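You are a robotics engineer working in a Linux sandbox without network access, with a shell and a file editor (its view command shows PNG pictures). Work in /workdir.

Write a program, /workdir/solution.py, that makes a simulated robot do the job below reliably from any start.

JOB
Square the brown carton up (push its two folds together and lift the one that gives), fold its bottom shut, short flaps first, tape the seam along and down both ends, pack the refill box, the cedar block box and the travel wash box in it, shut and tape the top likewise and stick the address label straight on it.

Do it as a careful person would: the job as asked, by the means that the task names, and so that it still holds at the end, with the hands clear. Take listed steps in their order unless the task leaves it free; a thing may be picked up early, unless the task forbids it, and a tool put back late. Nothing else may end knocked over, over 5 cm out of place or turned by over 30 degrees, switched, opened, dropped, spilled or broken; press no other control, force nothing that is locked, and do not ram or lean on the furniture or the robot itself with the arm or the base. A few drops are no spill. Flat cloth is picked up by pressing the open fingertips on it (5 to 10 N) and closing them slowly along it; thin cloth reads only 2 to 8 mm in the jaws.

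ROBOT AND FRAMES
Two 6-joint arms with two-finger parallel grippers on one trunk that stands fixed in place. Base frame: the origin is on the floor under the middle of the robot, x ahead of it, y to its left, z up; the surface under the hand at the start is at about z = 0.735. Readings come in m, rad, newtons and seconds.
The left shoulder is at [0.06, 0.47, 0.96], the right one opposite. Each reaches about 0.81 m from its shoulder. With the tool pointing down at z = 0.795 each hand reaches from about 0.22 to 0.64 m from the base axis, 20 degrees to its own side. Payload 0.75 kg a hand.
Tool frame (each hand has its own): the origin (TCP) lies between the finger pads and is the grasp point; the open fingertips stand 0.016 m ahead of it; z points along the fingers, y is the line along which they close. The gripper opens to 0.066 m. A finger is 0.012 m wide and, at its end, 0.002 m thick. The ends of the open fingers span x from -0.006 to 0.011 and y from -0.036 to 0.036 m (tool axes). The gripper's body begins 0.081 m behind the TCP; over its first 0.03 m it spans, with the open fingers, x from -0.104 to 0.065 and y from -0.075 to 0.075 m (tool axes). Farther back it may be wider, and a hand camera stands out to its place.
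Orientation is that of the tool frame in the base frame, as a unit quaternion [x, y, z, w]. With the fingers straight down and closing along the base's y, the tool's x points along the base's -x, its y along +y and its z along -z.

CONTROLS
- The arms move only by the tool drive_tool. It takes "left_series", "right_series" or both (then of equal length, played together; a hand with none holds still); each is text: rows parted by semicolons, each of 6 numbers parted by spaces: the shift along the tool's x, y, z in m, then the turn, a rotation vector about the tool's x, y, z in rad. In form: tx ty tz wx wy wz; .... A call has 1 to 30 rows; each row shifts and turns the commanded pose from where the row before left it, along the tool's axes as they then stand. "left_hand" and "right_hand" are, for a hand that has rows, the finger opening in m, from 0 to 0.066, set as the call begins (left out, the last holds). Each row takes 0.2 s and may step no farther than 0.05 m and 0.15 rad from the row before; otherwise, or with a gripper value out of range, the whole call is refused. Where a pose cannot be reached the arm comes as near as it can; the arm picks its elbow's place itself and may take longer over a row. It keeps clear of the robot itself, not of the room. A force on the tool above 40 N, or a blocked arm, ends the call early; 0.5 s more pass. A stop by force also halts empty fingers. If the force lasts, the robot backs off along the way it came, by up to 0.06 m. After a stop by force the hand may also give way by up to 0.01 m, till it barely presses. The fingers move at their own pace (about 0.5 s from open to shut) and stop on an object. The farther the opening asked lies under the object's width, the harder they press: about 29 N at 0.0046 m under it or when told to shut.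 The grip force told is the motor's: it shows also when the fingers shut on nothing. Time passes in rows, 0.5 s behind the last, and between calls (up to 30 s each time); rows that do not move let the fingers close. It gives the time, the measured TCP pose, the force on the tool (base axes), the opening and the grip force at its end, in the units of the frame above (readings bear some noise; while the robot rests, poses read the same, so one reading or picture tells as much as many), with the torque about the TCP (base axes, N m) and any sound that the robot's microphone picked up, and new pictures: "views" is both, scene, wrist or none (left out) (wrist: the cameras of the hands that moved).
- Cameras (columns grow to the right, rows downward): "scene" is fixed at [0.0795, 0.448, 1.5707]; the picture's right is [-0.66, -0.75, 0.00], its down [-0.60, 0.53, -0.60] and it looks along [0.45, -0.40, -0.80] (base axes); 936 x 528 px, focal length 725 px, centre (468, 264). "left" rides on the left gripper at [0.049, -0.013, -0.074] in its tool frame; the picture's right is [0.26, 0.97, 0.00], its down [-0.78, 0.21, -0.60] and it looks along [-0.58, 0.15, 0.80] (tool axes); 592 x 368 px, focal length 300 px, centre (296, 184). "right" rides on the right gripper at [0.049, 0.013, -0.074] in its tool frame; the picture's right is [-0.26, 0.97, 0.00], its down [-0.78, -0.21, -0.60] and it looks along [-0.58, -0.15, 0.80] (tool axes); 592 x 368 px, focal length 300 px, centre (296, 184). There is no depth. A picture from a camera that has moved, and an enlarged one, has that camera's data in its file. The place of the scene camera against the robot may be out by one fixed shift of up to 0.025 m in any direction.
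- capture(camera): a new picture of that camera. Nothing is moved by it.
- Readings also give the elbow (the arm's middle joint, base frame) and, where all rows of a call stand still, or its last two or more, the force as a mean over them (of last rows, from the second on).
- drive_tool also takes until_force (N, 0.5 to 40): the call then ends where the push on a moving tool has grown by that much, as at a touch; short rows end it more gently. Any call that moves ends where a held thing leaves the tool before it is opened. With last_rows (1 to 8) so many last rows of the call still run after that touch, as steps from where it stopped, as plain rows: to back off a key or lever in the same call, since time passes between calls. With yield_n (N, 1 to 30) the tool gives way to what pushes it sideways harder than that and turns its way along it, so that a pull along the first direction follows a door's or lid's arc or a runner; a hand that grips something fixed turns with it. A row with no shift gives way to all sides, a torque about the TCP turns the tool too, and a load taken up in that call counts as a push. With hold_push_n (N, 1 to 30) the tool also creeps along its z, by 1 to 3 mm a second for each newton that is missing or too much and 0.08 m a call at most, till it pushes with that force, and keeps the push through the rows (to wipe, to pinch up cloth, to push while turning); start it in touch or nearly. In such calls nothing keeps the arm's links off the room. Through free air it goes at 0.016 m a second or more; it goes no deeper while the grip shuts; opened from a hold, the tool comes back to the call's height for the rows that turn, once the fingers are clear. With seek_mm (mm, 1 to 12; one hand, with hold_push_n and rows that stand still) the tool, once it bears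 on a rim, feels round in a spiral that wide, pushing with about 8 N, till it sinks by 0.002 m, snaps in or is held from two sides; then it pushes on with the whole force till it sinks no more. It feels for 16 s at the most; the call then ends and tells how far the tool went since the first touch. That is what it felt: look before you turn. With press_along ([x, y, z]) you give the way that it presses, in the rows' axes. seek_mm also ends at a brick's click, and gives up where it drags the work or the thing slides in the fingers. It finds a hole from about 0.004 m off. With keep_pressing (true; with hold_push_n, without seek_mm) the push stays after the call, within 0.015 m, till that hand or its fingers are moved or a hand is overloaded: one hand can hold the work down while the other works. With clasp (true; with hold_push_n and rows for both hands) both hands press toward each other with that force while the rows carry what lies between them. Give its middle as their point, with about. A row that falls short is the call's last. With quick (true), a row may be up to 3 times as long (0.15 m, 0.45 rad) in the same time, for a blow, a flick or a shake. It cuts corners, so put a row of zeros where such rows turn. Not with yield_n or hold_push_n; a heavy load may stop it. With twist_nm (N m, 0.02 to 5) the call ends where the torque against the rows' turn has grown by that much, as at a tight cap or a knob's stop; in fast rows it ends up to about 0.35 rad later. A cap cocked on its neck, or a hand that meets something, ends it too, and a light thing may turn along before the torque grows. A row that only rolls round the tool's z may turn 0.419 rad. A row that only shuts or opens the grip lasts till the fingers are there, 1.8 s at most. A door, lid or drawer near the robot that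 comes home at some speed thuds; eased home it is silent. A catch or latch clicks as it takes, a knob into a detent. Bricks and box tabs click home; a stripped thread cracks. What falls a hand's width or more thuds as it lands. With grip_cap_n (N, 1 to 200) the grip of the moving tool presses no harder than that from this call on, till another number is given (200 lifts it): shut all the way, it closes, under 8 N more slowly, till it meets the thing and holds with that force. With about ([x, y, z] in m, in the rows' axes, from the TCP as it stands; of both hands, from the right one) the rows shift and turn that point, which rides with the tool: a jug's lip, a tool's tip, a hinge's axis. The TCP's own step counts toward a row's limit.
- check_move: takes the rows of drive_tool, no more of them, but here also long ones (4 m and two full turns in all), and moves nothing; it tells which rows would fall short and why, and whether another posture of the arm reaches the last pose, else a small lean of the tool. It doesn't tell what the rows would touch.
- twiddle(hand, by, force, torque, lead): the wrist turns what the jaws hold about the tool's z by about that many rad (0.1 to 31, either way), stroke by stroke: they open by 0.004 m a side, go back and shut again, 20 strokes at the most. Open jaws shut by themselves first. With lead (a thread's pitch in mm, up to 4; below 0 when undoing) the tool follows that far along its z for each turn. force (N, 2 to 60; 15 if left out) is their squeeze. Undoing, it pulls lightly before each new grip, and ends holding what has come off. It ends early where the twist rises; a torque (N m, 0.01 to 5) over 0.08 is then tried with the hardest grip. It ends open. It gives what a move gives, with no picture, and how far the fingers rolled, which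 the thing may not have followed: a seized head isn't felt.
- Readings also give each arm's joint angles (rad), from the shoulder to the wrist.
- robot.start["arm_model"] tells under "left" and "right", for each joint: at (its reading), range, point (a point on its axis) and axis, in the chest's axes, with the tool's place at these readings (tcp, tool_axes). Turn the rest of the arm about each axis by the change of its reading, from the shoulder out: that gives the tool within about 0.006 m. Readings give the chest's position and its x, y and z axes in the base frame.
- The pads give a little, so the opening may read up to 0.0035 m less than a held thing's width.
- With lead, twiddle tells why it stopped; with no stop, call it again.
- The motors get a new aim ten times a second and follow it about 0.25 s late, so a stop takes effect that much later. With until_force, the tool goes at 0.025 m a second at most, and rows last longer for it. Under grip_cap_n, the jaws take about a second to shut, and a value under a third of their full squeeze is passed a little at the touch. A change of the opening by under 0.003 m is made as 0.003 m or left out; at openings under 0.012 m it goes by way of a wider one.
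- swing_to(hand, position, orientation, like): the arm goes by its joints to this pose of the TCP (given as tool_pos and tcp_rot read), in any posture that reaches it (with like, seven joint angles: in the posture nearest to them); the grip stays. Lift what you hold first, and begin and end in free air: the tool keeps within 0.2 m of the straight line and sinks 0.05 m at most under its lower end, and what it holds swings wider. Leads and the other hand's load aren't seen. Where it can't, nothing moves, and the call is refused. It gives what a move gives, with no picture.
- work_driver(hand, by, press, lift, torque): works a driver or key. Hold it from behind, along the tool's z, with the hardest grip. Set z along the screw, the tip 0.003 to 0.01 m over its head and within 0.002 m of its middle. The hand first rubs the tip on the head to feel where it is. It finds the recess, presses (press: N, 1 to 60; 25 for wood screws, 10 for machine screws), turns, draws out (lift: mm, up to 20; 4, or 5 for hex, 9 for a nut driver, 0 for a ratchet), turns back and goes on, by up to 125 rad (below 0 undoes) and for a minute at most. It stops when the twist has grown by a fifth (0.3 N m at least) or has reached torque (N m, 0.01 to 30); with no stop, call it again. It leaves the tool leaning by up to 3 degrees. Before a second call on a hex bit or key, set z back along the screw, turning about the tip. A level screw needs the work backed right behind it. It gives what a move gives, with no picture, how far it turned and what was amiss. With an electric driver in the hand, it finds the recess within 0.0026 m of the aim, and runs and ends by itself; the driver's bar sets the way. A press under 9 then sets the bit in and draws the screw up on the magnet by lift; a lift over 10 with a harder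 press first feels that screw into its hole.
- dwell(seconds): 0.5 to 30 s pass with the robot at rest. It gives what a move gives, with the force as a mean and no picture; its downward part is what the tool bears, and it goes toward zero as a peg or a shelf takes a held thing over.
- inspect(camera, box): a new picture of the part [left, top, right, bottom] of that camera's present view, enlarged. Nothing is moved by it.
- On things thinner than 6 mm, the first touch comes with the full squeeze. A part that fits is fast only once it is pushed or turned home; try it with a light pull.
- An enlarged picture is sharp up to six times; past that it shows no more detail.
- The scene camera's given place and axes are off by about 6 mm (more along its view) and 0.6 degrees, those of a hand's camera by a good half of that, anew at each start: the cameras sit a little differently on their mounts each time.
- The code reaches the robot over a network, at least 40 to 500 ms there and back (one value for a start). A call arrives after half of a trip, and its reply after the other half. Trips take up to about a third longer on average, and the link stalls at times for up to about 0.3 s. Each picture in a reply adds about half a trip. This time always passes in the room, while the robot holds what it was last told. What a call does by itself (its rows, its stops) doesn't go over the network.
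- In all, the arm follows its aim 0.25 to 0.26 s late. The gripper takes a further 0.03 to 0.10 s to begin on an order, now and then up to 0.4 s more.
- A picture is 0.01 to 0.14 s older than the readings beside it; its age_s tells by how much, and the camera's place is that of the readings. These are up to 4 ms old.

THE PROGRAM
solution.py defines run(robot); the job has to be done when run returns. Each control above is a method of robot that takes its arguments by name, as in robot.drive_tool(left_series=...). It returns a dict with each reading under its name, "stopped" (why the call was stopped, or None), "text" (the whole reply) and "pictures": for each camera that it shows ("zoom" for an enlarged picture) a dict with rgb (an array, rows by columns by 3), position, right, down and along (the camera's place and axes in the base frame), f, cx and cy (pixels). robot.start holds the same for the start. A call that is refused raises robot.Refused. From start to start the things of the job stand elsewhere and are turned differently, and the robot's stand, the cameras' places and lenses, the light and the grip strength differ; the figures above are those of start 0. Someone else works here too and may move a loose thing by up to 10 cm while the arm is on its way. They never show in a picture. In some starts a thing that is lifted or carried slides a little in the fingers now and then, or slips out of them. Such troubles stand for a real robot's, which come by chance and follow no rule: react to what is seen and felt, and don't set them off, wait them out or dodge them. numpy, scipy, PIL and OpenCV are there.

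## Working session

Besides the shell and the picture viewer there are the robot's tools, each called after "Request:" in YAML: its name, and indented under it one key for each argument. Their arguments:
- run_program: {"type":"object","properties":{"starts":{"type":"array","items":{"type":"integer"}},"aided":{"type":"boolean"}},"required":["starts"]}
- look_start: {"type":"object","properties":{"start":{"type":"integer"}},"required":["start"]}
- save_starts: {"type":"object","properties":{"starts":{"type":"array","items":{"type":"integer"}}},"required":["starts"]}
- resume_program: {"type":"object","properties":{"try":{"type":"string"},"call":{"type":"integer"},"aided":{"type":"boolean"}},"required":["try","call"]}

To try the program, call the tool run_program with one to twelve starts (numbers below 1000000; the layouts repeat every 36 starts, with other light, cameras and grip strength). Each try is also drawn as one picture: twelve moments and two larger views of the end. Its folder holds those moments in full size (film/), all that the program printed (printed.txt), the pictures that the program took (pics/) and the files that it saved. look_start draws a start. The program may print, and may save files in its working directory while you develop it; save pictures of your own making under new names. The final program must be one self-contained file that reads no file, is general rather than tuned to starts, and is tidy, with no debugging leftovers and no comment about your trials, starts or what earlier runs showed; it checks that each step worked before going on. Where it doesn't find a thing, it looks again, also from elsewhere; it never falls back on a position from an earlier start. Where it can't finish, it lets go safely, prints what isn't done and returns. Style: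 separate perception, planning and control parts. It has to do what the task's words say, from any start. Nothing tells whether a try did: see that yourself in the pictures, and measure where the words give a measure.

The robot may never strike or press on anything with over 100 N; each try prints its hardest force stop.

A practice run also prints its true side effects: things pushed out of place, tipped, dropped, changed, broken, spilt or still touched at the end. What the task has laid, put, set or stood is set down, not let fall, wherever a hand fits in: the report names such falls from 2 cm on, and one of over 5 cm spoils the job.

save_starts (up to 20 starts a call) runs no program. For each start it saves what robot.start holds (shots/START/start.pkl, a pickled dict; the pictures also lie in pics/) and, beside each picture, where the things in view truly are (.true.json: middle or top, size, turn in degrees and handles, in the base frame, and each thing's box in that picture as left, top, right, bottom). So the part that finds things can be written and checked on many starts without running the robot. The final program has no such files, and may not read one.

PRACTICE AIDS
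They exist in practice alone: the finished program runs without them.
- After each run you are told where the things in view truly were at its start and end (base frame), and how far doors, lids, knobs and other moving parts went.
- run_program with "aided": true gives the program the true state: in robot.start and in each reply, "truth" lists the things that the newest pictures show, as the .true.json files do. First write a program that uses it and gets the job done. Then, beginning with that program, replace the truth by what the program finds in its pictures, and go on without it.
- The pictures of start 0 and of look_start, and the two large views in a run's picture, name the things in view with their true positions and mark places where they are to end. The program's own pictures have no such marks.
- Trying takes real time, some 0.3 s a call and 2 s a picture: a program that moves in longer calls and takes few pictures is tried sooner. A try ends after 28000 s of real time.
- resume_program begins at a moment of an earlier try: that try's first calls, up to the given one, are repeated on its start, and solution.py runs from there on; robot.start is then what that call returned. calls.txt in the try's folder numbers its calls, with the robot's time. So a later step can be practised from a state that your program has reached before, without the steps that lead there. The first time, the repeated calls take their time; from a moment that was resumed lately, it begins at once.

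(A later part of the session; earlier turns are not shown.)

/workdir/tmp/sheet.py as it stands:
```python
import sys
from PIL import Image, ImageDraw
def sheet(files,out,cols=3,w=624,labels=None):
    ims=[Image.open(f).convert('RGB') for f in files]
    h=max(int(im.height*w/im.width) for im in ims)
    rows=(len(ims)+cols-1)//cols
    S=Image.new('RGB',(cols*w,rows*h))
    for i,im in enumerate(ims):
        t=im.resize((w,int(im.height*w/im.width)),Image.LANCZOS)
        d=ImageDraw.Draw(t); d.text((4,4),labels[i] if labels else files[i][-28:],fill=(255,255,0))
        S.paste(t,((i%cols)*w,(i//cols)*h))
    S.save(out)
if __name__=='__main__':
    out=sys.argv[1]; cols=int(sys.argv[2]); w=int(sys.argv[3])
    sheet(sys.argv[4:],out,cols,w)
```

```bash
cd /workdir && sed -n 1,380p src/g_steps.py
```

```text
# ----------------------------------------------------------------------------
# The job
# ----------------------------------------------------------------------------
SURVEY_SPOTS = {"right": [(0.42, -0.4), (0.56, -0.3), (0.42, -0.08), (0.5, -0.25), (0.55, -0.05)],
                "left": [(0.42, 0.3), (0.55, 0.15), (0.4, 0.05), (0.55, 0.33), (0.55, 0.0)]}
# Heights over the table at which the left and the right fingertip are tried on the folds.
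FOLD_HEIGHTS = [(0.0022, 0.0087), (0.0022, 0.0072), (0.0037, 0.0087), (0.0022, 0.0102), (0.001, 0.0072),
                (0.0037, 0.0072), (0.001, 0.0087), (0.0037, 0.0102)]


class Workbench:
    """What all steps share: the robot, the estimate of the things, and the plainest moves."""

    def __init__(self, robot):
        self.world = World()
        self.estimate = self.world.estimate
        self.control = Control(robot, self.world)
        self.arms, self.planner = self.control.arms, self.control.planner
        self.eyes = Eyes(self.control)
        self.layout = Layout(self.world, self.planner)
        self.gun_home = None

    def site(self, name="carton"):
        return Site(self.estimate[name], self.world.carton.stance)

    def park(self, hand):
        self.control.travel(hand, PARKED[hand])

    def approach(self, hand, name, pose_for, **options):
        """Brings a hand to a pose that goes by a thing, and looks from there whether the thing is still in place."""
        doubted = False
        for _ in range(5):
            wanted = pose_for()
            self.control.travel(hand, wanted, **options)
            self.control.stay([hand], 1)
            if not (self.eyes.glance(hand, name) or doubted):
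                self.eyes.locate(name, hand)
                doubted = np.linalg.norm(pose_for().p - wanted.p) < 0.015
            elif step_count(wanted, pose_for(), 0.02, 0.15) == 1:
                self.control.move(hand, pose_for())
                self.control.settle(hand)
                return
        raise Failed(f"the {name} does not stay in one place")

    def expect_flaps(self, long, short, spread=0.08):
        """Takes up how the upper flaps now stand, and that the work may have nudged the carton."""
        state, known = self.estimate["carton"], self.estimate.spread("carton")
        self.estimate.set("carton", np.r_[state[:4], np.radians([long[0], short, long[1], short])],
                          np.r_[0.006, 0.006, 0.03, max(known[3], 0.04), [spread if angle else 0.01 for angle in (long[0], short, long[1], short)]])

    def expect_carton(self, stance, place, shear, flaps, spread):
        self.world.carton.stance = stance
        self.estimate.set("carton", np.r_[place, np.radians(np.r_[shear, flaps])],
                          np.r_[spread, spread, 5 * spread, 0.07, np.full(4, 0.01)])
        self.world.known.add("carton")


class Survey(Workbench):
    def survey(self):
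        """Finds all things, and learns the errors of the arms and the cameras from how they show."""
        pictures = self.control.robot.start["pictures"]
        for hand in HANDS:
            self.world.find_fingers(self.control.view(pictures[hand], hand), self.arms[hand].opening)
        self.eyes.examine(self.control.view(pictures["scene"], "scene"), REGIONS)
        square = block(vec(0.2, 0.26, 0))[::2]
        for round_ in range(3):
            self.park("left")
            for hand, spots in SURVEY_SPOTS.items():
                for spot in spots:
                    self.eyes.visit(hand, square + vec(*spot, TABLE), REGIONS, 1, 0.33 + 0.04 * round_)
                self.park(hand)
            self.eyes.examine(self.control.capture("scene"), REGIONS)
            if self.world.sought <= {"leaflet"}:
                self.gun_home = self.estimate["gun"].copy()
                return
        raise Failed("not found: " + ", ".join(sorted(self.world.sought)))


class Handling(Workbench):
    """Taking up and setting down the boxes and the gun."""

    def holds(self, hand, width):
        return abs(self.arms[hand].opening - width + 0.001) < 0.005

    def take_box(self, name, hand, end, grasp):
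        """Takes a box and lifts it a little; tells whether it is in the hand."""
        arm, control, size = self.arms[hand], self.control, BOX_SIZES[name]
        known_at = self.estimate[name].copy()

        def state():
            return np.r_[self.estimate[name][:2], end[2] + wrap(self.estimate[name][2] - end[2], np.pi)]

        control.travel(hand, shifted(box_pose(end, grasp), 0.06 * Z), grip=WIDE_OPEN)
        control.stay([hand], 1)
        if not self.eyes.glance(hand, name):
            self.eyes.locate(name, hand)
            control.travel(hand, shifted(box_pose(end, grasp), 0.06 * Z))
        if np.linalg.norm(vec(1, 1, 0.1) * (state() - end)) > 0.015:
            return False
        pose = box_pose(state(), grasp)
        control.move(hand, shifted(pose, 0.04 * Z))
        control.settle(hand)
        if control.move(hand, pose, speed=0.015):
            control.settle(hand)
            control.grip(hand, 0)
        dev("box", name, grasp, arm.opening, arm.pose.p - pose.p, self.estimate[name] - known_at)
        if self.holds(hand, size[1]):
            control.move(hand, shifted(pose, 0.06 * Z), speed=0.015)
        if not self.holds(hand, size[1]):
            control.grip(hand, WIDE_OPEN)
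            control.move(hand, shifted(pose, 0.07 * Z))
            self.estimate.loosen(name, [0.015, 0.015, 0.3])
            self.eyes.locate(name, hand)
            return False
        middle, forward = vec(*state()[:2], TABLE + size[2] / 2), heading(state()[2])
        arm.held = [np.r_[(middle + side * (size[0] / 2 - 0.025) * forward - pose.p) @ pose.R, 0.033]
                    for side in (-1, 0, 1)]
        self.world.known.discard(name)
        return True

    def move_box(self, name):
        """Carries a box to a free place; it may also find it elsewhere than it was thought to be."""
        hand, end, grasp, place = self.layout.box_move(name)
        if not self.take_box(name, hand, end, grasp):
            return
        pose, control = box_pose(place, grasp), self.control
        control.travel(hand, shifted(pose, 0.06 * Z))
        control.settle(hand)
        control.move(hand, shifted(pose, -0.001 * Z), speed=0.012)
        control.grip(hand, WIDE_OPEN, 3)
        self.arms[hand].held = ()
        self.estimate.set(name, place, [0.004, 0.004, 0.05])
        self.world.known.add(name)
        control.move(hand, shifted(pose, 0.06 * Z), hold=1)
        if not self.eyes.glance(hand, name):
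            self.eyes.locate(name, hand)
        if hand == "right":
            self.park(hand)

    def take_gun(self):
        """Takes the gun by its handle and lifts it a little."""
        arm, control = self.arms["right"], self.control
        for _ in range(4):
            self.approach("right", "gun", lambda: shifted(gun_grasp(self.world.place("gun")), 0.06 * Z), grip=0.055)
            pose = gun_grasp(self.world.place("gun"))
            if control.move("right", pose, speed=0.02):
                control.settle("right")
                control.grip("right", 0, 5)
            dev("gun", arm.opening, arm.pose.p - pose.p)
            if self.holds("right", GUN_HANDLE):
                self.world.known.discard("gun")
                arm.payload, arm.held = GUN_PAYLOAD, GUN_BALLS
                control.move("right", shifted(pose, 0.05 * Z), speed=0.02)
                return
            control.grip("right", 0.055)
            control.move("right", shifted(pose, 0.06 * Z))
            self.estimate.loosen("gun", [0.01, 0.01, 0.1])
        raise Failed("the tape gun could not be taken")

    def lay_gun(self, state):
        """Lowers the gun from over its place and lets go of it."""
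        arm, control = self.arms["right"], self.control
        pose = gun_grasp(self.world.things["gun"].pose(state))
        control.move("right", shifted(pose, 0.05 * Z), speed=0.02)
        control.settle("right")
        arm.payload = GUN_PAYLOAD._replace(weight=2)
        control.move("right", pose, speed=0.008)
        arm.payload, arm.held = NO_PAYLOAD, ()
        control.grip("right", 0.055)
        self.estimate.set("gun", state, [0.008, 0.008, 0.06])
        self.world.known.add("gun")
        control.move("right", shifted(pose, 0.06 * Z), hold=1)
        self.eyes.locate("gun", "right")

    def make_room(self):
        """Clears the places where the carton is going to be worked on."""
        place = self.layout.gun_place(self.gun_home, "bottom up")
        if np.linalg.norm(place - self.gun_home) > 1e-3:
            self.take_gun()
            self.lay_gun(place)
            self.park("right")
        for _ in range(10):
            names = [name for name in BOX_SIZES if self.layout.in_the_way(name) or not self.layout.packing_hold(name)]
            if not names:
                return
            self.move_box(min(names, key=lambda name: np.linalg.norm(self.world.place(name).p - SHOULDER["left"])))
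        raise Failed("the boxes could not be moved out of the way")


class Erecting(Workbench):
    """From the flat carton to one that stands bottom up."""

    def draw_carton_near(self):
        """Slides the flat carton under two fingertips to where both hands can work on its folds."""
        control = self.control
        for _ in range(4):
            if np.linalg.norm(vec(1, 1, 0.2) * (self.layout.flat_place() - self.estimate["flat carton"])) < 0.016:
                return
            for hand in HANDS:
                self.approach(hand, "flat carton", lambda: self.site("flat carton").drag_finger(hand, 0.07), grip=0)
            here, there = self.site("flat carton"), Site(self.layout.flat_place())
            control.move_both({hand: here.drag_finger(hand, 0.018) for hand in HANDS}, speed=0.02)
            control.touch_down(HANDS)
            height = {hand: self.arms[hand].tips[2] - TABLE for hand in HANDS}
            control.stay(HANDS, 2, force={hand: -6 * Z for hand in HANDS})
            control.move_both({hand: [here.toward(there, share).drag_finger(hand, height[hand])
                                      for share in (0.25, 0.5, 0.75, 1, 1.1)] for hand in HANDS}, speed=0.01)
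            dev("drag", there.state - here.state, height, [arm.pose.p - arm.aim.p for arm in self.arms.values()])
            control.stay(HANDS, 1, force={hand: NO_FORCE for hand in HANDS})
            control.move_both({hand: there.drag_finger(hand, 0.09) for hand in HANDS}, hold=1)
            self.estimate.set("flat carton", there.state, [0.02, 0.02, 0.1])
            if not all([self.eyes.glance(hand, "flat carton") for hand in HANDS]):
                self.eyes.locate("flat carton", "left")
        raise Failed("the flat carton could not be drawn within reach")

    def square_up(self):
        control, outside = self.control, {"left": LEFT_FOLD - 0.018, "right": RIGHT_FOLD + 0.016}
        for heights in FOLD_HEIGHTS:
            self.draw_carton_near()
            for hand, opening in (("left", 0), ("right", WIDE_OPEN)):
                self.approach(hand, "flat carton", grip=opening,
                              pose_for=lambda: self.site("flat carton").fold_finger(hand, outside[hand], 0.06))
            site = self.site("flat carton")
            control.move_both({hand: site.fold_finger(hand, outside[hand], 0.009) for hand in HANDS}, speed=0.02)
            control.touch_down(HANDS)
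            table = {hand: self.on_fold(site, hand)[2] for hand in HANDS}
            dev("table", table)
            if self.open_folds(site, {hand: table[hand] + height for hand, height in zip(HANDS, heights)}):
                self.work_folds(site, table)
                break
            control.stay(HANDS, 3, force={hand: NO_FORCE for hand in HANDS})
            control.move_both({hand: [site.fold_finger(hand, outside[hand] + 0.01 * MIRROR[hand], height)
                                      for height in (0.01, 0.06)] for hand in HANDS}, speed=0.01)
            self.estimate.loosen("flat carton", [0.01, 0.01, 0.05])
        else:
            raise Failed("the carton's folds did not give")
        self.world.known.discard("flat carton")
        self.expect_carton("lying", np.r_[site.at(0.145, 0, 0)[:2], site.state[2]], 85, [0] * 4, 0.015)
        self.park("right")
        self.eyes.locate("carton", "left")
        if abs(np.degrees(self.estimate["carton"][3]) - 87) > 14:
            raise Failed("the carton did not stay square")

    def on_fold(self, site, hand):
        """Where the fingertip that works on a fold is, in the carton's axes."""
        arm = self.arms[hand]
        outer = arm.pose.R[:, 1] * np.sign(arm.pose.R[:, 1] @ site.along)
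        return site.local(arm.tips + WIDE_OPEN / 2 * outer * (hand == "right"))

    def open_folds(self, site, height):
        """Pushes the folds together and lifts the right one; tells whether it gave."""
        control = self.control

        def push(force, way):
            return {"left": force * unit(way), "right": -force * unit(way)}

        def gap():
            return np.linalg.norm(self.on_fold(site, "right") - self.on_fold(site, "left"))

        control.move_both({"left": site.fold_finger("left", LEFT_FOLD - 0.014, height["left"]),
                           "right": site.fold_finger("right", RIGHT_FOLD + 0.012, height["right"])}, speed=0.005)
        control.settle(*HANDS, tolerance=0.0007)
        control.move_both({"left": site.fold_finger("left", LEFT_FOLD - 0.002, height["left"]),
                           "right": site.fold_finger("right", RIGHT_FOLD, height["right"])}, speed=0.005)
        control.stay(HANDS, 4, force=push(10, site.along))
        shut = gap()
        dev("pressed", shut, [self.on_fold(site, hand) - height[hand] * Z for hand in HANDS])
        if shut < RIGHT_FOLD - LEFT_FOLD - 0.015:
            return False
        control.move("right", site.fold_finger("right", RIGHT_FOLD - 0.003, height["right"] + 0.04), speed=0.005)
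        for force in (14, 18, 22, 25):
            control.stay(HANDS, 7, force=push(force, site.along + 0.11 * Z))
            dev("push", force, shut - gap(), [self.on_fold(site, hand) - height[hand] * Z for hand in HANDS])
            if shut - gap() > 0.004:
                return shut - gap() < 0.04
        return False

    def work_folds(self, site, table):
        """Opens the tube and folds it well past square, so that it springs back to square."""
        control, side = self.control, 2 * HALF_WIDTH

        def right(angle, corner=RIGHT_FOLD, above=0.003):
            edge = side * swing(X, Z, angle)
            return site.fold_finger("right", corner + edge[0], table["right"] + above + edge[2])

        for angles, force, down in (((20, 25, 30), 11, 0), (range(35, 61, 5), 9, 0), (range(65, 86, 5), 6, 0),
                                    ((90, 96), 5, 7)):
            corners = [RIGHT_FOLD - side * max(np.cos(np.radians(angle)), 0) for angle in angles]
            way = unit(2 * HALF_LENGTH * site.along + side * swing(site.along, Z, angles[-1]))
            control.move_both({"left": [site.fold_finger("left", corner - 0.222, table["left"] + 0.0025, max(25, angle - 48))
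                                        for angle, corner in zip(angles, corners)],
                               "right": [right(angle, corner) for angle, corner in zip(angles, corners)]},
                              speed=0.012, force={"left": force * way, "right": -force * way - down * Z})
            dev("open", angles[-1], [arm.pose.p - arm.aim.p for arm in self.arms.values()], truth=True)
        control.move("left", [site.fold_finger("left", *stop) for stop in ((-0.01, 0.02, 48), (-0.09, 0.1, 40), (-0.14, 0.2, 25))],
                     force=NO_FORCE)
        control.move("right", [right(angle) for angle in range(100, 121, 5)], speed=0.01, force=-3 * site.along - 8 * Z)
        control.move("right", [right(angle) for angle in (125, 130, 135, 140, 142)], speed=0.01, force=-site.along - 5 * Z)
        dev("over", self.arms["right"].pose.p - self.arms["right"].aim.p, truth=True)
        control.move("right", [right(angle, above=0.008) for angle in range(142, 84, -5)], speed=0.01, force=NO_FORCE)
        control.shift("right", 0.08 * Z + 0.04 * site.along)

    def flap_hinge(self):
        """The middle of the hinge of the upper long bottom flap of the lying carton."""
        corner = 2 * HALF_WIDTH * swing(X, Z, np.degrees(self.estimate["carton"][3]))
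        return self.site().at(corner[0], -LONG_HINGE, corner[2] + 1.5 * CARD)

    def stand_up(self):
        """Takes the lying carton by a bottom flap and stands it bottom up on the work spot."""
        control, arm = self.control, self.arms["left"]
        for _ in range(4):
            self.approach("left", "carton", grip=WIDE_OPEN,
                          pose_for=lambda: backed_off(self.site().flap_pinch(self.flap_hinge() + 0.04 * Z, 15), 0.07))
            here, hinge = self.site(), self.flap_hinge()
            control.move("left", [backed_off(here.flap_pinch(hinge - 0.01 * Z, 15), back) for back in (0.055, 0)], speed=0.02)
            control.move("left", here.flap_pinch(hinge, 15), grip=0, hold=5)
            dev("pinch", arm.opening, arm.squeeze, truth=True)
            if 0.001 < arm.opening < 0.007:
                break
            control.grip("left", WIDE_OPEN)
            control.move("left", backed_off(arm.aim, 0.06))
            self.estimate.loosen("carton", [0.01, 0.01, 0.05, 0.05, 0, 0, 0, 0])
        else:
            raise Failed("the carton's flap could not be taken")
        there, shear = Site(WORK_SPOT["bottom up"], "bottom up"), np.degrees(self.estimate["carton"][3])
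        standing = there.at(HALF_WIDTH * np.cos(np.radians(shear)), HALF_WIDTH + CARD / 2, there.long_hinge)
        path = [here.toward(there, share).flap_pinch(flat(hinge + share * (standing - hinge)) + (TABLE + height) * Z, pitch)
                for share, height, pitch in ((0, 0.265, 42), (0.5, 0.28, 60), (1, 0.28, 80), (1, 0.27, 97), (1, 0.226, 97))]
        control.move("left", path, speed=0.015, turning=0.08)
        control.move("left", there.flap_pinch(standing, 90), speed=0.005)
        dev("stood", arm.opening, arm.pose.p - arm.aim.p)
        control.grip("left", 0.04)
        control.move("left", backed_off(arm.aim, 0.08))
        self.expect_carton("bottom up", there.state, shear, [0] * 4, 0.012)
        self.eyes.locate("carton", "left")


class Folding(Workbench):
    """Shuts the four flaps that are uppermost."""

    def centre_carton(self):
        """Draws the standing carton back to the work spot by its back flap, if it has got away from there."""
        control, arm = self.control, self.arms["left"]

        def pinch(site):
            shear = self.estimate["carton"][3]
            return site.flap_pinch(site.at(HALF_WIDTH * np.cos(shear), HALF_WIDTH + CARD / 2, site.long_hinge), 90, 15)

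        for _ in range(4):
            there = Site(WORK_SPOT[self.world.carton.stance], self.world.carton.stance)
            if np.linalg.norm(vec(1, 1, 0.15) * (there.state - self.site().state)) < 0.012:
                return
            self.approach("left", "carton", lambda: backed_off(pinch(self.site()), 0.07), grip=0.05)
            here = self.site()
            control.move("left", pinch(here), speed=0.02)
            control.grip("left", 0)
            control.move("left", [shifted(pinch(here.toward(there, share)), lift * Z)
                                  for share, lift in ((0, 0.003), (0.5, 0.003), (1, 0.003), (1, 0))], speed=0.008, turning=0.05)
            control.settle("left")
            dev("centre", there.state - here.state, arm.opening, arm.pose.p - arm.aim.p)
            control.grip("left", 0.04)
            control.move("left", backed_off(arm.aim, 0.08))
            self.estimate.set("carton", np.r_[there.state, self.estimate["carton"][3:]],
                              np.r_[0.01, 0.01, 0.08, 0.04, self.estimate.spread("carton")[4:]])
            self.eyes.locate("carton", "left")
        raise Failed("the carton could not be brought back to the work spot")

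    def fold_short_flaps(self):
        """Folds both short flaps in at once, so that the carton is not pushed away."""
        control, opening = self.control, 0.04
        self.centre_carton()
        for hand in HANDS:
            self.approach(hand, "carton", lambda: self.site().short_flap_pad(hand, 0, 0.12, 0.015, 0, opening), grip=opening)
        site = self.site()
        control.move_both({hand: site.short_flap_pad(hand, 0, 0.052, 0.015, 0, opening) for hand in HANDS}, speed=0.02)
        control.settle(*HANDS)
        for angles in ((0, 10, 20), (30, 40, 50), (60, 70, 80, 90), (100, 110), (122,)):
            force = np.interp(angles[-1], [0, 60], [2, 5])
            control.move_both({hand: [site.short_flap_pad(hand, angle, np.interp(angle, [70, 110], [0.052, 0.043]), 0.002,
                                                          np.interp(angle, [10, 100], [0, 48]), opening) for angle in angles]
```

```bash
cd /workdir && sed -n 380,730p src/g_steps.py
```

```text
                                                          np.interp(angle, [10, 100], [0, 48]), opening) for angle in angles]
                               for hand in HANDS}, speed=0.01,
                              force={hand: force * swing(-MIRROR[hand] * site.along, -Z, angles[-1]) for hand in HANDS})
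            dev("short", angles[-1], [arm.pose.p - arm.aim.p for arm in self.arms.values()], truth=angles[-1] in (50, 122))
        control.move_both({hand: [site.short_flap_pad(hand, angle, 0.045, 0.008, 48, opening) for angle in (100, 80, 60)]
                           + [site.short_flap_pad(hand, 0, 0.09, 0.02, 30, opening)] for hand in HANDS},
                          speed=0.015, force={hand: NO_FORCE for hand in HANDS})
        self.expect_flaps((0, 0), 60)
        self.crease_short_flaps()

    def crease_short_flaps(self):
        """Squeezes each short flap against its wall, after which it stays level."""
        control = self.control
        control.move_both({hand: self.site().astride_end(hand, 0, 0.1) for hand in HANDS},
                          grip={hand: WIDE_OPEN for hand in HANDS}, hold=1)
        for hand in HANDS:
            self.eyes.glance(hand, "carton")
        site = self.site()
        control.move_both({hand: site.astride_end(hand, 0.007, 0.05) for hand in HANDS})
        control.settle(*HANDS)
        control.move_both({hand: site.astride_end(hand, 0.007, -0.035) for hand in HANDS}, speed=0.012)
        dev("astride", [arm.pose.p - arm.aim.p for arm in self.arms.values()], truth=True)
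        for rows in (5, 8):
            control.stay(HANDS, rows, grip={hand: 0.016 for hand in HANDS})
        dev("squeeze", [(arm.opening, arm.squeeze) for arm in self.arms.values()], truth=True)
        control.stay(HANDS, 3, grip={hand: WIDE_OPEN for hand in HANDS})
        control.move_both({hand: site.astride_end(hand, 0.007, 0.11) for hand in HANDS}, speed=0.02)
        self.expect_flaps((0, 0), 91, 0.03)
        dev("creased", truth=True)
        self.park("right")
        self.eyes.locate("carton", "left")

    def crease_long_flap(self, side):
        """Bends a long flap by its near end, after which it stays about half shut."""
        control, arm = self.control, self.arms["left"]
        most = 74 if self.world.carton.stance == "bottom up" else 63
        for _ in range(3):
            self.approach("left", "carton", lambda: backed_off(self.site().end_pinch(side, 0), 0.06), grip=0.04)
            site = self.site()
            control.move("left", site.end_pinch(side, 0), speed=0.02)
            control.grip("left", 0)
            dev("end pinch", side, arm.opening, arm.pose.p - arm.aim.p)
            if self.holds("left", CARD):
                break
            control.grip("left", 0.04)
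            control.move("left", backed_off(arm.aim, 0.06))
            self.estimate.loosen("carton", [0.01, 0.01, 0.05, 0.05, 0, 0, 0, 0])
            self.eyes.locate("carton", "left")
        else:
            raise Failed("a long flap could not be taken")
        control.move("left", [site.end_pinch(side, angle) for angle in np.linspace(10, most, 7)], turning=0.08, hold=6)
        dev("crease", arm.opening, arm.pose.p - arm.aim.p, truth=True)
        control.move("left", [site.end_pinch(side, angle) for angle in np.linspace(most, most - 30, 4)], turning=0.08)
        control.grip("left", 0.025, 3)
        control.move("left", backed_off(arm.aim, 0.06))
        self.expect_flaps((most - 33, (most - 33) * (side > 0)), 91)
        dev("rest", truth=True)

    def fold_long_flaps(self):
        """Shuts the long flaps with both hands, and leaves the left one pressing on them."""
        control, left = self.control, self.arms["left"]
        self.centre_carton()
        for side in (-1, 1):
            self.crease_long_flap(side)
        self.approach("left", "carton", lambda: self.site().astride_seam(-0.025, 0.016, 0.1), grip=WIDE_OPEN)
        self.approach("right", "carton", lambda: shifted(self.site().front_flap_press(10), 0.05 * Z), grip=0)
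        site = self.site()
        control.move_both({"left": site.astride_seam(-0.025, 0.016, 0.067), "right": site.front_flap_press(15)})
        for stops, angles, presses in ((((0.016, 0.057), (0.016, 0.045)), (42, 55), (2, 3)),
                                       (((0.013, 0.032), (0.01, 0.017)), (70, 80), (6, 7)),
                                       (((0.005, 0.004),), (86,), (10, 8))):
            control.move_both({"left": [site.astride_seam(-0.025, *stop) for stop in stops],
                               "right": [site.front_flap_press(angle) for angle in angles]},
                              speed=0.01, force={hand: -press * Z for hand, press in zip(HANDS, presses)})
            dev("capture", [site.local(arm.tips) - site.top * Z for arm in self.arms.values()], truth=True)
        control.move_both({"left": site.astride_seam(-0.025, 0.003, 0.004), "right": shifted(site.front_flap_press(86), 0.02 * Z)},
                          speed=0.01, force={"left": -16 * Z, "right": NO_FORCE})
        control.shift("right", 0.1 * Z - 0.04 * site.across)
        dev("held", site.local(left.tips) - site.top * Z, truth=True)
        if site.local(left.tips)[2] > site.top + 0.012:
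            raise Failed("the long flaps do not go down")
        self.expect_flaps((89, 89), 91, 0.02)
        self.eyes.locate("carton", "right")


class Taping(Handling):
    """Runs the tape gun up the far end, along the seam and down the near end."""

    def roller_place(self, site):
        pose = self.arms["right"].pose
        return site.local(pose.p + pose.R @ ROLLER_IN_HAND) - site.top * Z

    def roll_to(self, site, along, height, lean, roll=0, **options):
        """Tells whether more tape was heard to come off the roll."""
        heard = self.control.sounds.count("rip")
        self.control.move("right", site.roller(along, height, lean, roll), **{"speed": 0.008, "turning": 0.06, **options})
        dev("  roll", along, height, lean, self.roller_place(site), self.control.sounds.count("rip"), gun_truth(site))
        if not self.holds("right", GUN_HANDLE):
            raise Failed("the tape gun slipped out of the hand")
        return self.control.sounds.count("rip") > heard

    def hold_flaps(self, site, across, force):
        self.control.move("left", site.side_hold(0.025, across, 0.02))
        self.control.settle("left")
        self.control.move("left", site.side_hold(0.025, across, 0.004), speed=0.01)
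        self.control.stay(["left"], 3, force={"left": -force * Z})

    def let_go_of_flaps(self):
        self.control.stay(["left"], 2, force={"left": NO_FORCE})
        self.control.shift("left", 0.025 * Z, speed=0.015)

    def tape_far_end(self, site):
        """Starts the tape on the far wall and rolls up over the edge; gives the roller's height there."""
        self.control.travel("right", site.roller(0.15, 0.045, 18, 5))
        self.control.settle("right")
        self.roll_to(site, 0.15, -0.045, 32, speed=0.02)
        self.roll_to(site, 0.12, -0.045, 32, force=-4 * site.along)
        for along in np.arange(0.115, 0.08, -0.005):
            if self.roll_to(site, along, -0.045, 32):
                break
        along -= 0.006
        self.roll_to(site, along, -0.045, 32)
        wall = self.roller_place(site)[0]
        for height in np.r_[-0.025, -0.005, 0.005:0.055:0.005]:
            self.roll_to(site, along, height, 32)
            if self.roller_place(site)[0] < wall - 0.01:
                return height
        raise Failed("the tape gun did not get over the carton's edge")

    def tape_seam(self, site, edge):
        """Rolls along the seam until the roller drops off the near edge; gives where that is."""
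        along = self.roller_place(site)[0] + 0.005
        self.roll_to(site, along, edge, 25, force=NO_FORCE)
        height = edge - 0.042
        self.roll_to(site, along, height, 25, 3, speed=0.005)
        self.roll_to(site, 0.065, height, 18, 3, force=-2 * site.along)
        self.roll_to(site, 0.045, height, 10, 3)
        self.let_go_of_flaps()
        self.control.move("left", site.astride_seam(-0.055, 0.01, 0.05))
        self.control.travel("left", site.side_hold(-0.04, 0.085, 0.045))
        self.hold_flaps(site, 0.058, 15)
        for along, relief, lean in ((0.02, 0, 0), (-0.005, 0.003, -10), (-0.03, 0.005, -20), (-0.055, 0.007, -30), (-0.075, 0.007, -33)):
            self.roll_to(site, along, height + relief, lean, 3)
        top = self.roller_place(site)[2]
        for along in np.arange(-0.083, -0.16, -0.008):
            self.roll_to(site, along, height + 0.007, -33, 3)
            if self.roller_place(site)[2] < top - 0.008:
                return along, height + 0.004
        raise Failed("the tape gun did not get to the end of the seam")

    def tape_near_end(self, site, edge, height):
        """Rolls down the near wall and tips the gun until its blade cuts the tape."""
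        self.roll_to(site, edge - 0.003, height, -48, 5, force=NO_FORCE)
        self.let_go_of_flaps()
        self.hold_flaps(site, 0, 22)
        for along in edge + np.arange(0.027, 0.07, 0.007):
            if self.roll_to(site, along, height, -55, 7):
                break
        along += 0.004
        for drop in (0, 0.015, 0.03, 0.045):
            self.roll_to(site, along, height - drop, -58, 7)
        cuts = self.control.sounds.count("snap")
        for along, lean in ((along, -50), (along, -42), (along, -35), (-0.13, -32), (-0.16, -30), (-0.175, -28)):
            if self.control.sounds.count("snap") == cuts:
                self.roll_to(site, along, height - 0.045, lean, 5, speed=0.012)
        self.control.move("right", [site.roller(*stop) for stop in (
            (-0.15, height - 0.035, -38, 7), (-0.16, 0.04, -30, 8), (-0.12, 0.11, -20, 10))], speed=0.02)

    def tape(self):
        control, stance = self.control, self.world.carton.stance
        self.take_gun()
        control.shift("right", 0.2 * Z - 0.04 * Y)
        site = self.site()
        control.sounds.clear()
        self.tape_near_end(site, *self.tape_seam(site, self.tape_far_end(site)))
        dev("tape", control.sounds.count("rip"), control.sounds.count("snap"), truth=True)
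        self.let_go_of_flaps()
        control.shift("left", 0.08 * Z + 0.05 * site.across)
        place = self.layout.gun_place(self.gun_home, stance)
        control.travel("right", shifted(gun_grasp(self.world.things["gun"].pose(place)), 0.22 * Z - 0.03 * Y))
        self.lay_gun(place)
        self.park("right")
        self.expect_flaps((89, 89), 91, 0.15)
        self.eyes.locate("carton", "left")
        dev_zoom(site.at(0, 0, 0.15), 0.2)
        if "snap" not in control.sounds or np.degrees(self.estimate["carton"][4::2]).min() < 75:
            raise Failed("the tape does not hold the flaps")


class Turning(Workbench):
    def turn_over(self):
        """Clasps the carton between the hands and rolls it upright."""
        control, low = self.control, 0.12
        high = 2 * LONG_HINGE + FLAP + CARD - low
        self.approach("left", "carton", lambda: self.site().clasp("left", low + 0.15, 0, 0.05), grip=0)
        self.approach("right", "carton", lambda: self.site().clasp("right", low + 0.2, 0, 0.03), grip=0, flipped=True)
        here, there = self.site(), Site(WORK_SPOT["upright"], "upright")

        def move(stops, force, **options):
            control.move_both({hand: [here.toward(there, share).clasp(hand, *stop) for share, *stop in stops] for hand in HANDS},
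                              force={hand: force * MIRROR[hand] * here.across for hand in HANDS}, **options)

        def gap():
            return np.linalg.norm(self.arms["left"].tips - self.arms["right"].tips)

        move([(0, low, 0, 0.018)], 0)
        control.settle(*HANDS)
        move([(0, low, 0, 0)], 0, speed=0.008)
        move([(0, low, 0, 0)], 12, hold=4)
        dev("clasp", gap(), [here.local(arm.tips) for arm in self.arms.values()], truth=True)
        move([(0, 0.2, 0, 0)], 12, speed=0.02)
        for angles in np.linspace(0, 183, 19)[1:].reshape(3, 6):
            move([(angle / 183, 0.2, angle, 0) for angle in angles], 12)
            dev("turn", gap(), truth=True)
        move([(1, high + 0.02, 183, 0)], 12, speed=0.02)
        move([(1, high - 0.014, 183, 0)], 6, speed=0.008)
        dev("down", gap(), truth=True)
        move([(1, high - 0.012, 183, 0.005)], 0, hold=2)
        move([(1, high + 0.03, 183, 0.018), (1, 0.3, 183, 0.03)], 0)
        self.expect_carton("upright", there.state, 90, [0] * 4, 0.012)
        self.park("right")
        self.eyes.locate("carton", "left")


class Filling(Handling, Folding):
    def pack(self):
        self.centre_carton()
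        for name in PACKING:
            for _ in range(6):
                hold = self.layout.packing_hold(name)
                if hold is None:
                    self.move_box(name)
                elif self.take_box(name, "left", *hold) and self.put_in(name):
                    break
            else:
                raise Failed(f"the {name} could not be packed")

    def put_in(self, name):
        """Lowers the held box into the carton, with the hand along its diagonal, and checks that it is there."""
        control, arm, site = self.control, self.arms["left"], self.site()
        grasp, rail, floor = PACKING[name]
        lean, along = max(grasp.lean, 12), max(rail, -0.02)

        def tips_over(height, lean=grasp.lean, along=rail):
            return site.inside(31, lean, along, floor + height + 0.107 * np.cos(np.radians(lean)))

        control.travel("left", site.inside(40, 12, -0.02, 0.385))
        control.move("left", site.inside(40, 12, -0.02, 0.24))
        control.settle("left")
        control.move("left", site.inside(40, 12, -0.02, 0.197), speed=0.01)
        dev("rail", site.local(arm.pose.p) - site.local(arm.aim.p), arm.felt[2], arm.opening)
        control.move("left", site.inside(31, lean, along, 0.197), turning=0.06)
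        control.move("left", tips_over(0.04, lean, along), speed=0.01)
        dev("in", site.local(arm.pose.p) - site.local(arm.aim.p), arm.felt[2])
        control.move("left", tips_over(0.03), speed=0.01, turning=0.06)
        control.move("left", tips_over(0.012), speed=0.005)
        dev("floor", site.local(arm.pose.p) - site.local(arm.aim.p), arm.felt[2], arm.opening, truth=True)
        control.grip("left", BOX_SIZES[name][1] + 0.012, 3)
        arm.held = ()
        control.move("left", [tips_over(0.05), site.inside(31, lean, along, 0.2), site.inside(31, lean, along, 0.36)],
                     speed=0.015, hold=1)
        self.expect_flaps((0, 0), 0)
        view = control.capture("left")
        self.eyes.examine(view, ["carton"])
        dev("packed", name, self.world.seen_inside(view, name), box_truth(name, site))
        self.eyes.locate("carton", "left")
        return self.is_packed(view, name)

    def is_packed(self, view, name):
        return True


class Labelling(Workbench):
    def take_label(self, hold):
        """Pinches the label's free edge and peels it off the feeder."""
        control, arm = self.control, self.arms["right"]
        slope = np.tan(np.radians(hold.pitch))

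        def pose(depth, height):
            return label_grasp(self.world.place("label"), hold, depth, height)

        for _ in range(4):
            self.approach("right", "label", lambda: pose(-0.02, 0.06), grip=0.03, flipped=hold.flipped)
            control.move("right", pose(-0.015, 0.02 * slope), speed=0.015)
            control.settle("right")
            control.move("right", pose(LABEL_DEPTH, -0.003 * slope), speed=0.008)
            control.settle("right")
            dev_zoom(arm.tips, 0.08)
            control.move("right", pose(LABEL_DEPTH, 0.018 * slope), grip=0, speed=0.002, hold=4)
            dev("label", hold, arm.opening, arm.squeeze)
            dev_zoom(arm.tips, 0.08)
            control.move("right", [pose(0.002, 0.005 + 0.018 * slope), pose(-0.008, 0.025)], speed=0.004)
            control.move("right", [pose(-0.008, 0.06), pose(0, 0.15)], speed=0.008)
            dev("peeled", arm.opening, arm.squeeze)
            dev_zoom(arm.tips, 0.15)
            if self.has_label():
                return
            control.grip("right", 0.03)
            self.estimate.loosen("label", [0.005, 0.005, 0.05])
            self.eyes.locate("label", "right")
        raise Failed("the label could not be taken")

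    def has_label(self):
        return self.arms["right"].squeeze > 22

    def dab(self, site, along):
        pose = site.astride_seam(along, LABEL_ACROSS, 0.002, 28)
        self.control.move("left", [shifted(pose, 0.02 * Z), pose], speed=0.01)
        self.control.stay(["left"], 3, force={"left": -8 * Z})

    def lift_finger(self):
        self.control.stay(["left"], 1, force={"left": NO_FORCE})
        self.control.shift("left", 0.02 * Z)

    def stick_label(self):
        control = self.control
        self.eyes.locate("carton", "right")
        hold = self.layout.label_hold()
        self.take_label(hold)
        self.approach("left", "carton", lambda: self.site().astride_seam(-0.11, LABEL_ACROSS, 0.07, 28), grip=0)
        site = self.site()
        self.arms["right"].held = [vec(0, 0, 0.04, 0.05), vec(0, 0, 0.08, 0.06)]
        control.travel("right", site.label_hold(hold, 0, 0.15))
        self.arms["right"].held = ()
        control.move("right", site.label_hold(hold, -0.022, 0.09))
        control.settle("right")
        dev_zoom(site.at(0, 0, 0.15), 0.15)
        control.move("right", [site.label_hold(hold, *stop) for stop in
                               ((-0.022, 0.07), (-0.01, 0.05), (-0.004, 0.035), (0, 0.02), (0, 0.013))], speed=0.005)
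        self.dab(site, -0.04)
        dev_zoom(site.at(0, 0, 0.15), 0.15)
        control.grip("right", 0.01, 3)
        control.move("right", site.label_hold(hold, 0.03, 0.016), speed=0.005)
        control.move("right", site.label_hold(hold, 0.05, 0.08))
        self.park("right")
        for along in (0, 0.04):
            self.lift_finger()
            self.dab(site, along)
        self.lift_finger()
        control.shift("left", 0.07 * Z - 0.03 * site.along)
        self.estimate.set("stuck label", np.r_[site.at(0, LABEL_ACROSS, 0)[:2], site.state[2]], [0.015, 0.015, 0.15])
        self.world.known.add("stuck label")
        self.eyes.locate("stuck label", "left")
        dev("stuck", site.local(self.world.place("stuck label").p), self.estimate["stuck label"][2] - site.state[2], box_truth("address label", site))
```

```bash
cd /workdir && python3 tmp/sheet.py tmp/s1.png 3 620 runs/080_start3/pics/{402,758,772,774,778,790}_zoom.png; grep -n "=== 4" -A 120 runs/080_start3/log.txt | cut -c1-200 | head -110
```

```text
71:=== 4 fold the bottom's short flaps done: call 192 t 276 cpu 2
72-195   see l none ['carton']
73-198   see l car 0.82(8 6 1) [88 -1 91 -1 92]
74-201   see l none ['carton']
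75-209 centre [-5.0 -9.2 15.3] 2.4 [-1.2 0.0 -2.0] 
76-214   see l car 0.79(6 5 0) [88 -1 91 -1 92]
77-217   see l car 0.89(5 3 0) [88 -1 91 -1 92]
78-222 end pinch -1 2.4 [1.8 -2.4 -1.3] 
79-224 crease 2.4 [-3.8 -3.4 1.5] C[0.291, -0.098, 0.877] y-36 t90 btf=1 fbf=72 ftf=1 lbf=93 lw=87 rbf=94
80-228 rest C[0.294, -0.096, 0.876] y-35 t90 btf=1 fbf=38 lbf=93 lw=87 rbf=94
81-231   see l car 0.73(4 2 -0) [88 38 91  0 91]
82-235 end pinch 1 2.4 [2.9 -1.0 -6.2] 
83-237 crease 2.7 [2.7 -0.3 1.5] C[0.292, -0.101, 0.877] y-35 t89 bbf=72 btf=1 fbf=38 lbf=93 lw=87 rbf=94
84-241 rest C[0.292, -0.098, 0.876] y-35 t90 bbf=38 btf=1 fbf=38 lbf=93 lw=88 rbf=94
85-244   see l car 0.90(7 5 0) [87 41 91 37 90]
86-250   see r car 0.87(7 5 0) [87 41 91 37 90]
87-255 capture [-26.7 15.2 42.6] [58.6 -39.0 26.8] C[0.297, -0.1, 0.876] y-29 t90 bbf=38 btf=1 fbf=53 lbf=93 lw=87 rbf=94
88-257 capture [-25.0 15.8 14.5] [60.4 -30.7 6.8] C[0.3, -0.109, 0.876] y-23 t90 bbf=50 fbf=83 ftf=1 lbf=93 lw=87 rbf=94
89-259 capture [-24.2 10.3 5.3] [60.2 -30.1 1.1] C[0.3, -0.109, 0.876] y-23 t90 bbf=78 fbf=90 ftf=1 lbf=93 lw=87 rbf=94
90-262 held [-24.0 9.0 4.1] C[0.3, -0.11, 0.876] y-23 t90 bbf=80 fbf=88 ftf=2 lbf=93 lw=87 rbf=94
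91-265   see r none ['carton']
92-266   see s car 0.58(11 13 -8) [92 89 91 89 91]
93-269   see r car 0.59(3 5 -7) [91 89 91 89 91]
94-=== 5 fold the bottom's long flaps done: call 269 t 386 cpu 4
95-272   see r gun 0.78(8 1 -0)
96-279 gun 21.6 [-1.9 -0.7 0.3] 
97-285   roll 150.0 -45.0 32 [151.5 0.2 -46.3] 0  
98-286   roll 120.0 -45.0 32 [128.8 0.5 -48.8] 1  
99-287   roll 115.0 -45.0 32 [125.0 1.0 -47.4] 1  
100-288   roll 110.0 -45.0 32 [122.0 0.7 -48.2] 1  
101-289   roll 105.0 -45.0 32 [117.5 0.2 -46.9] 1  
102-290   roll 100.0 -45.0 32 [114.3 -0.1 -47.7] 1  
103-291   roll 95.0 -45.0 32 [112.7 -0.2 -47.3] 1  
104-292   roll 90.0 -45.0 32 [109.0 -0.5 -46.4] 1  
105-293   roll 85.0 -45.0 32 [104.4 1.5 -47.9] 1  
106-294   roll 80.0 -45.0 32 [100.7 0.2 -47.8] 1  
107-295   roll 74.0 -45.0 32 [100.1 0.8 -48.3] 1  
108-296   roll 74.0 -25.0 32 [99.8 -1.7 -32.3] 1  
109-297   roll 74.0 -5.0 32 [99.1 0.6 -10.9] 2  
110-298   roll 74.0 5.0 32 [98.8 1.4 -3.1] 2  
111-299   roll 74.0 10.0 32 [98.8 0.4 5.2] 3  
112-300   roll 74.0 15.0 32 [98.2 -1.0 9.2] 3  
113-301   roll 74.0 20.0 32 [98.0 -0.7 13.2] 3  
114-302   roll 74.0 25.0 32 [95.8 0.5 22.1] 4  
115-303   roll 74.0 30.0 32 [91.9 0.9 27.5] 4  
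116-304   roll 74.0 35.0 32 [58.0 3.7 38.1] 4  
117-305   roll 63.0 35.0 25 [63.9 3.7 35.0] 4  
118-306   roll 63.0 -7.0 25 [62.0 9.8 12.5] 4  
119-307   roll 65.0 -7.0 18 [52.1 10.4 11.6] 4  
120-308   roll 45.0 -7.0 10 [33.0 10.4 12.5] 4  
121-   !! 318 heard: snap
122-318   roll 20.0 -7.0 0 [10.8 10.9 13.4] 4  
123-319   roll -5.0 -4.0 -10 [-15.3 10.0 14.2] 4  
124-320   roll -30.0 -2.0 -20 [-36.3 11.0 13.4] 4  
125-321   roll -55.0 -0.0 -30 [-61.2 6.6 11.8] 5  
126-322   roll -75.0 -0.0 -33 [-81.5 7.7 11.3] 6  
127-323   roll -83.0 -0.0 -33 [-88.3 6.9 11.5] 6  
128-324   roll -91.0 -0.0 -33 [-97.4 6.2 11.5] 7  
129-325   roll -99.0 -0.0 -33 [-106.3 6.2 11.4] 7  
130-326   roll -107.0 -0.0 -33 [-113.4 6.5 11.1] 7  
131-327   roll -115.0 -0.0 -33 [-130.0 0.3 0.2] 7  
132-328   roll -118.0 -3.0 -48 [-128.4 0.7 -2.5] 7  
133-336   roll -88.0 -3.0 -55 [-109.1 0.2 -9.2] 8  
134-337   roll -84.0 -3.0 -58 [-107.1 0.1 -7.8] 8  
135-338   roll -84.0 -18.0 -58 [-107.0 0.4 -22.6] 9  
136-339   roll -84.0 -33.0 -58 [-106.6 -0.8 -37.6] 9  
137-340   roll -84.0 -48.0 -58 [-106.6 -0.6 -52.6] 9  
138-341   roll -84.0 -48.0 -50 [-105.8 2.0 -48.3] 9  
139-342   roll -84.0 -48.0 -42 [-109.6 3.9 -45.2] 9  
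140-343   roll -84.0 -48.0 -35 [-112.9 5.3 -43.0] 9  
141-344   roll -130.0 -48.0 -32 [-135.4 -1.6 -47.4] 9  
142-345   roll -160.0 -48.0 -30 [-166.6 -2.5 -48.1] 9  
143-346   roll -175.0 -48.0 -28 [-181.1 -0.6 -48.1] 9  
144-   !! 347 heard: snap
145-348 tape 9 2 C[0.284, -0.111, 0.876] y-27 t90 bbf=90 btf=1 fbf=90 lbf=93 lw=88 rbf=95
146-360   see r gun 0.75(7 2 1)
147-364   see l car 0.83(9 4 1) [88 88 91 82 91]
148-365   zoom
149-=== 6 tape the bottom done: call 365 t 526 cpu 2
150-368   see l car 0.55(9 4 1) [88 89 91 82 91]
151-374   see r none ['carton']
152-377   see r car 0.88(7 2 1) [88 88 91 82 91]
153-380   see r none ['carton']
154-388 clasp 156.8 [2.0 80.5 120.5] [2.3 -76.3 116.8] C[0.285, -0.109, 0.876] y-28 t90 bbf=90 btf=1 fbf=90 lbf=93 lw=88 rbf=95
155-391 turn 157.8 C[0.306, -0.104, 0.942] y-25 t87 bbf=90 btf=1 fbf=90 ftf=-1 lbf=92 lw=88 rbf=95
156-393 turn 156.9 C[0.31, -0.088, 0.918] y134 t84 bbf=90 btf=1 fbf=90 ftf=-1 lbf=92 lw=88 rbf=94
157-395 turn 156.7 C[0.3, -0.06, 0.906] y140 t86 bbf=90 btf=1 fbf=90 ftf=-1 lbf=92 lw=88 rbf=94
158-   !! 397 right hand out of reach, approached as far as the arm can: row 5 (row 5: the arm would meet the robot's body; short by 0.004 m and 0.0 rad)
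159-398 down 156.1 C[0.297, -0.056, 0.802] y137 t90 bbf=90 btf=1 fbf=90 ftf=-1 lbf=92 lw=88 rbf=94
160-   !! 399 right hand out of reach, approached as far as the arm can: row 1 (row 1: the arm would meet the robot's body; short by 0.018 m and 0.052 rad)
161-405   see l car? 0.40
162-406   see s car 0.99(5 4 0) [92  0  0  0  0]
163-409   see l car 0.86(6 3 0) [92  0  0  0  0]
164-=== 7 turn the carton upright done: call 409 t 602 cpu 2
165-412   see l car 0.94(6 4 -0) [92  0  0  1  0]
166-420 centre [3.3 -5.8 157.5] 2.4 [-0.9 -0.6 -2.1] 
167-425   see l car 0.94(7 4 -0) [92 -1  0  0  0]
168-428   see l ref 0.98(3 3 0)
169-434 box refill box -5 0 -25.0 43.8 [-0.1 -0.1 0.3] [-0.1 -1.6 -5.2] 
170-440 rail [-0.3 -2.3 1.5] 0.8 43.8 
171-442 in [1.1 -1.9 2.1] 0.5 
172-445 floor [2.7 -1.9 3.0] 4.9 43.8 C[0.313, -0.072, 0.802] y147 t90 bbf=90 fbf=90 ftf=-1 lbf=91 lw=88 rbf=90
173-448   see l car 0.94(6 4 -0) [92  0  0  0  0]
174-449 packed refill box 0.0 [-50.7 11.5 27.0] yaw -30 tilt 0 
175-452   see l car 0.84(7 4 -0) [92  0  0  0  0]
176-455   see l tra 1.00(3 7 1)
177-461 box travel wash box 22 0 8.0 42.3 [0.7 1.0 -0.8] [-0.6 1.6 3.9] 
178-467 rail [-0.9 -1.0 2.3] 1 42.3 
179-469 in [-2.1 -2.0 1.3] 1.3 
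180-472 floor [-2.2 -1.8 8.9] 10.3 42.6 C[0.318, -0.078, 0.802] y147 t90 bbf=90 btf=-2 fbf=90 ftf=-1 lbf=90 lw=88 rbf=90
```

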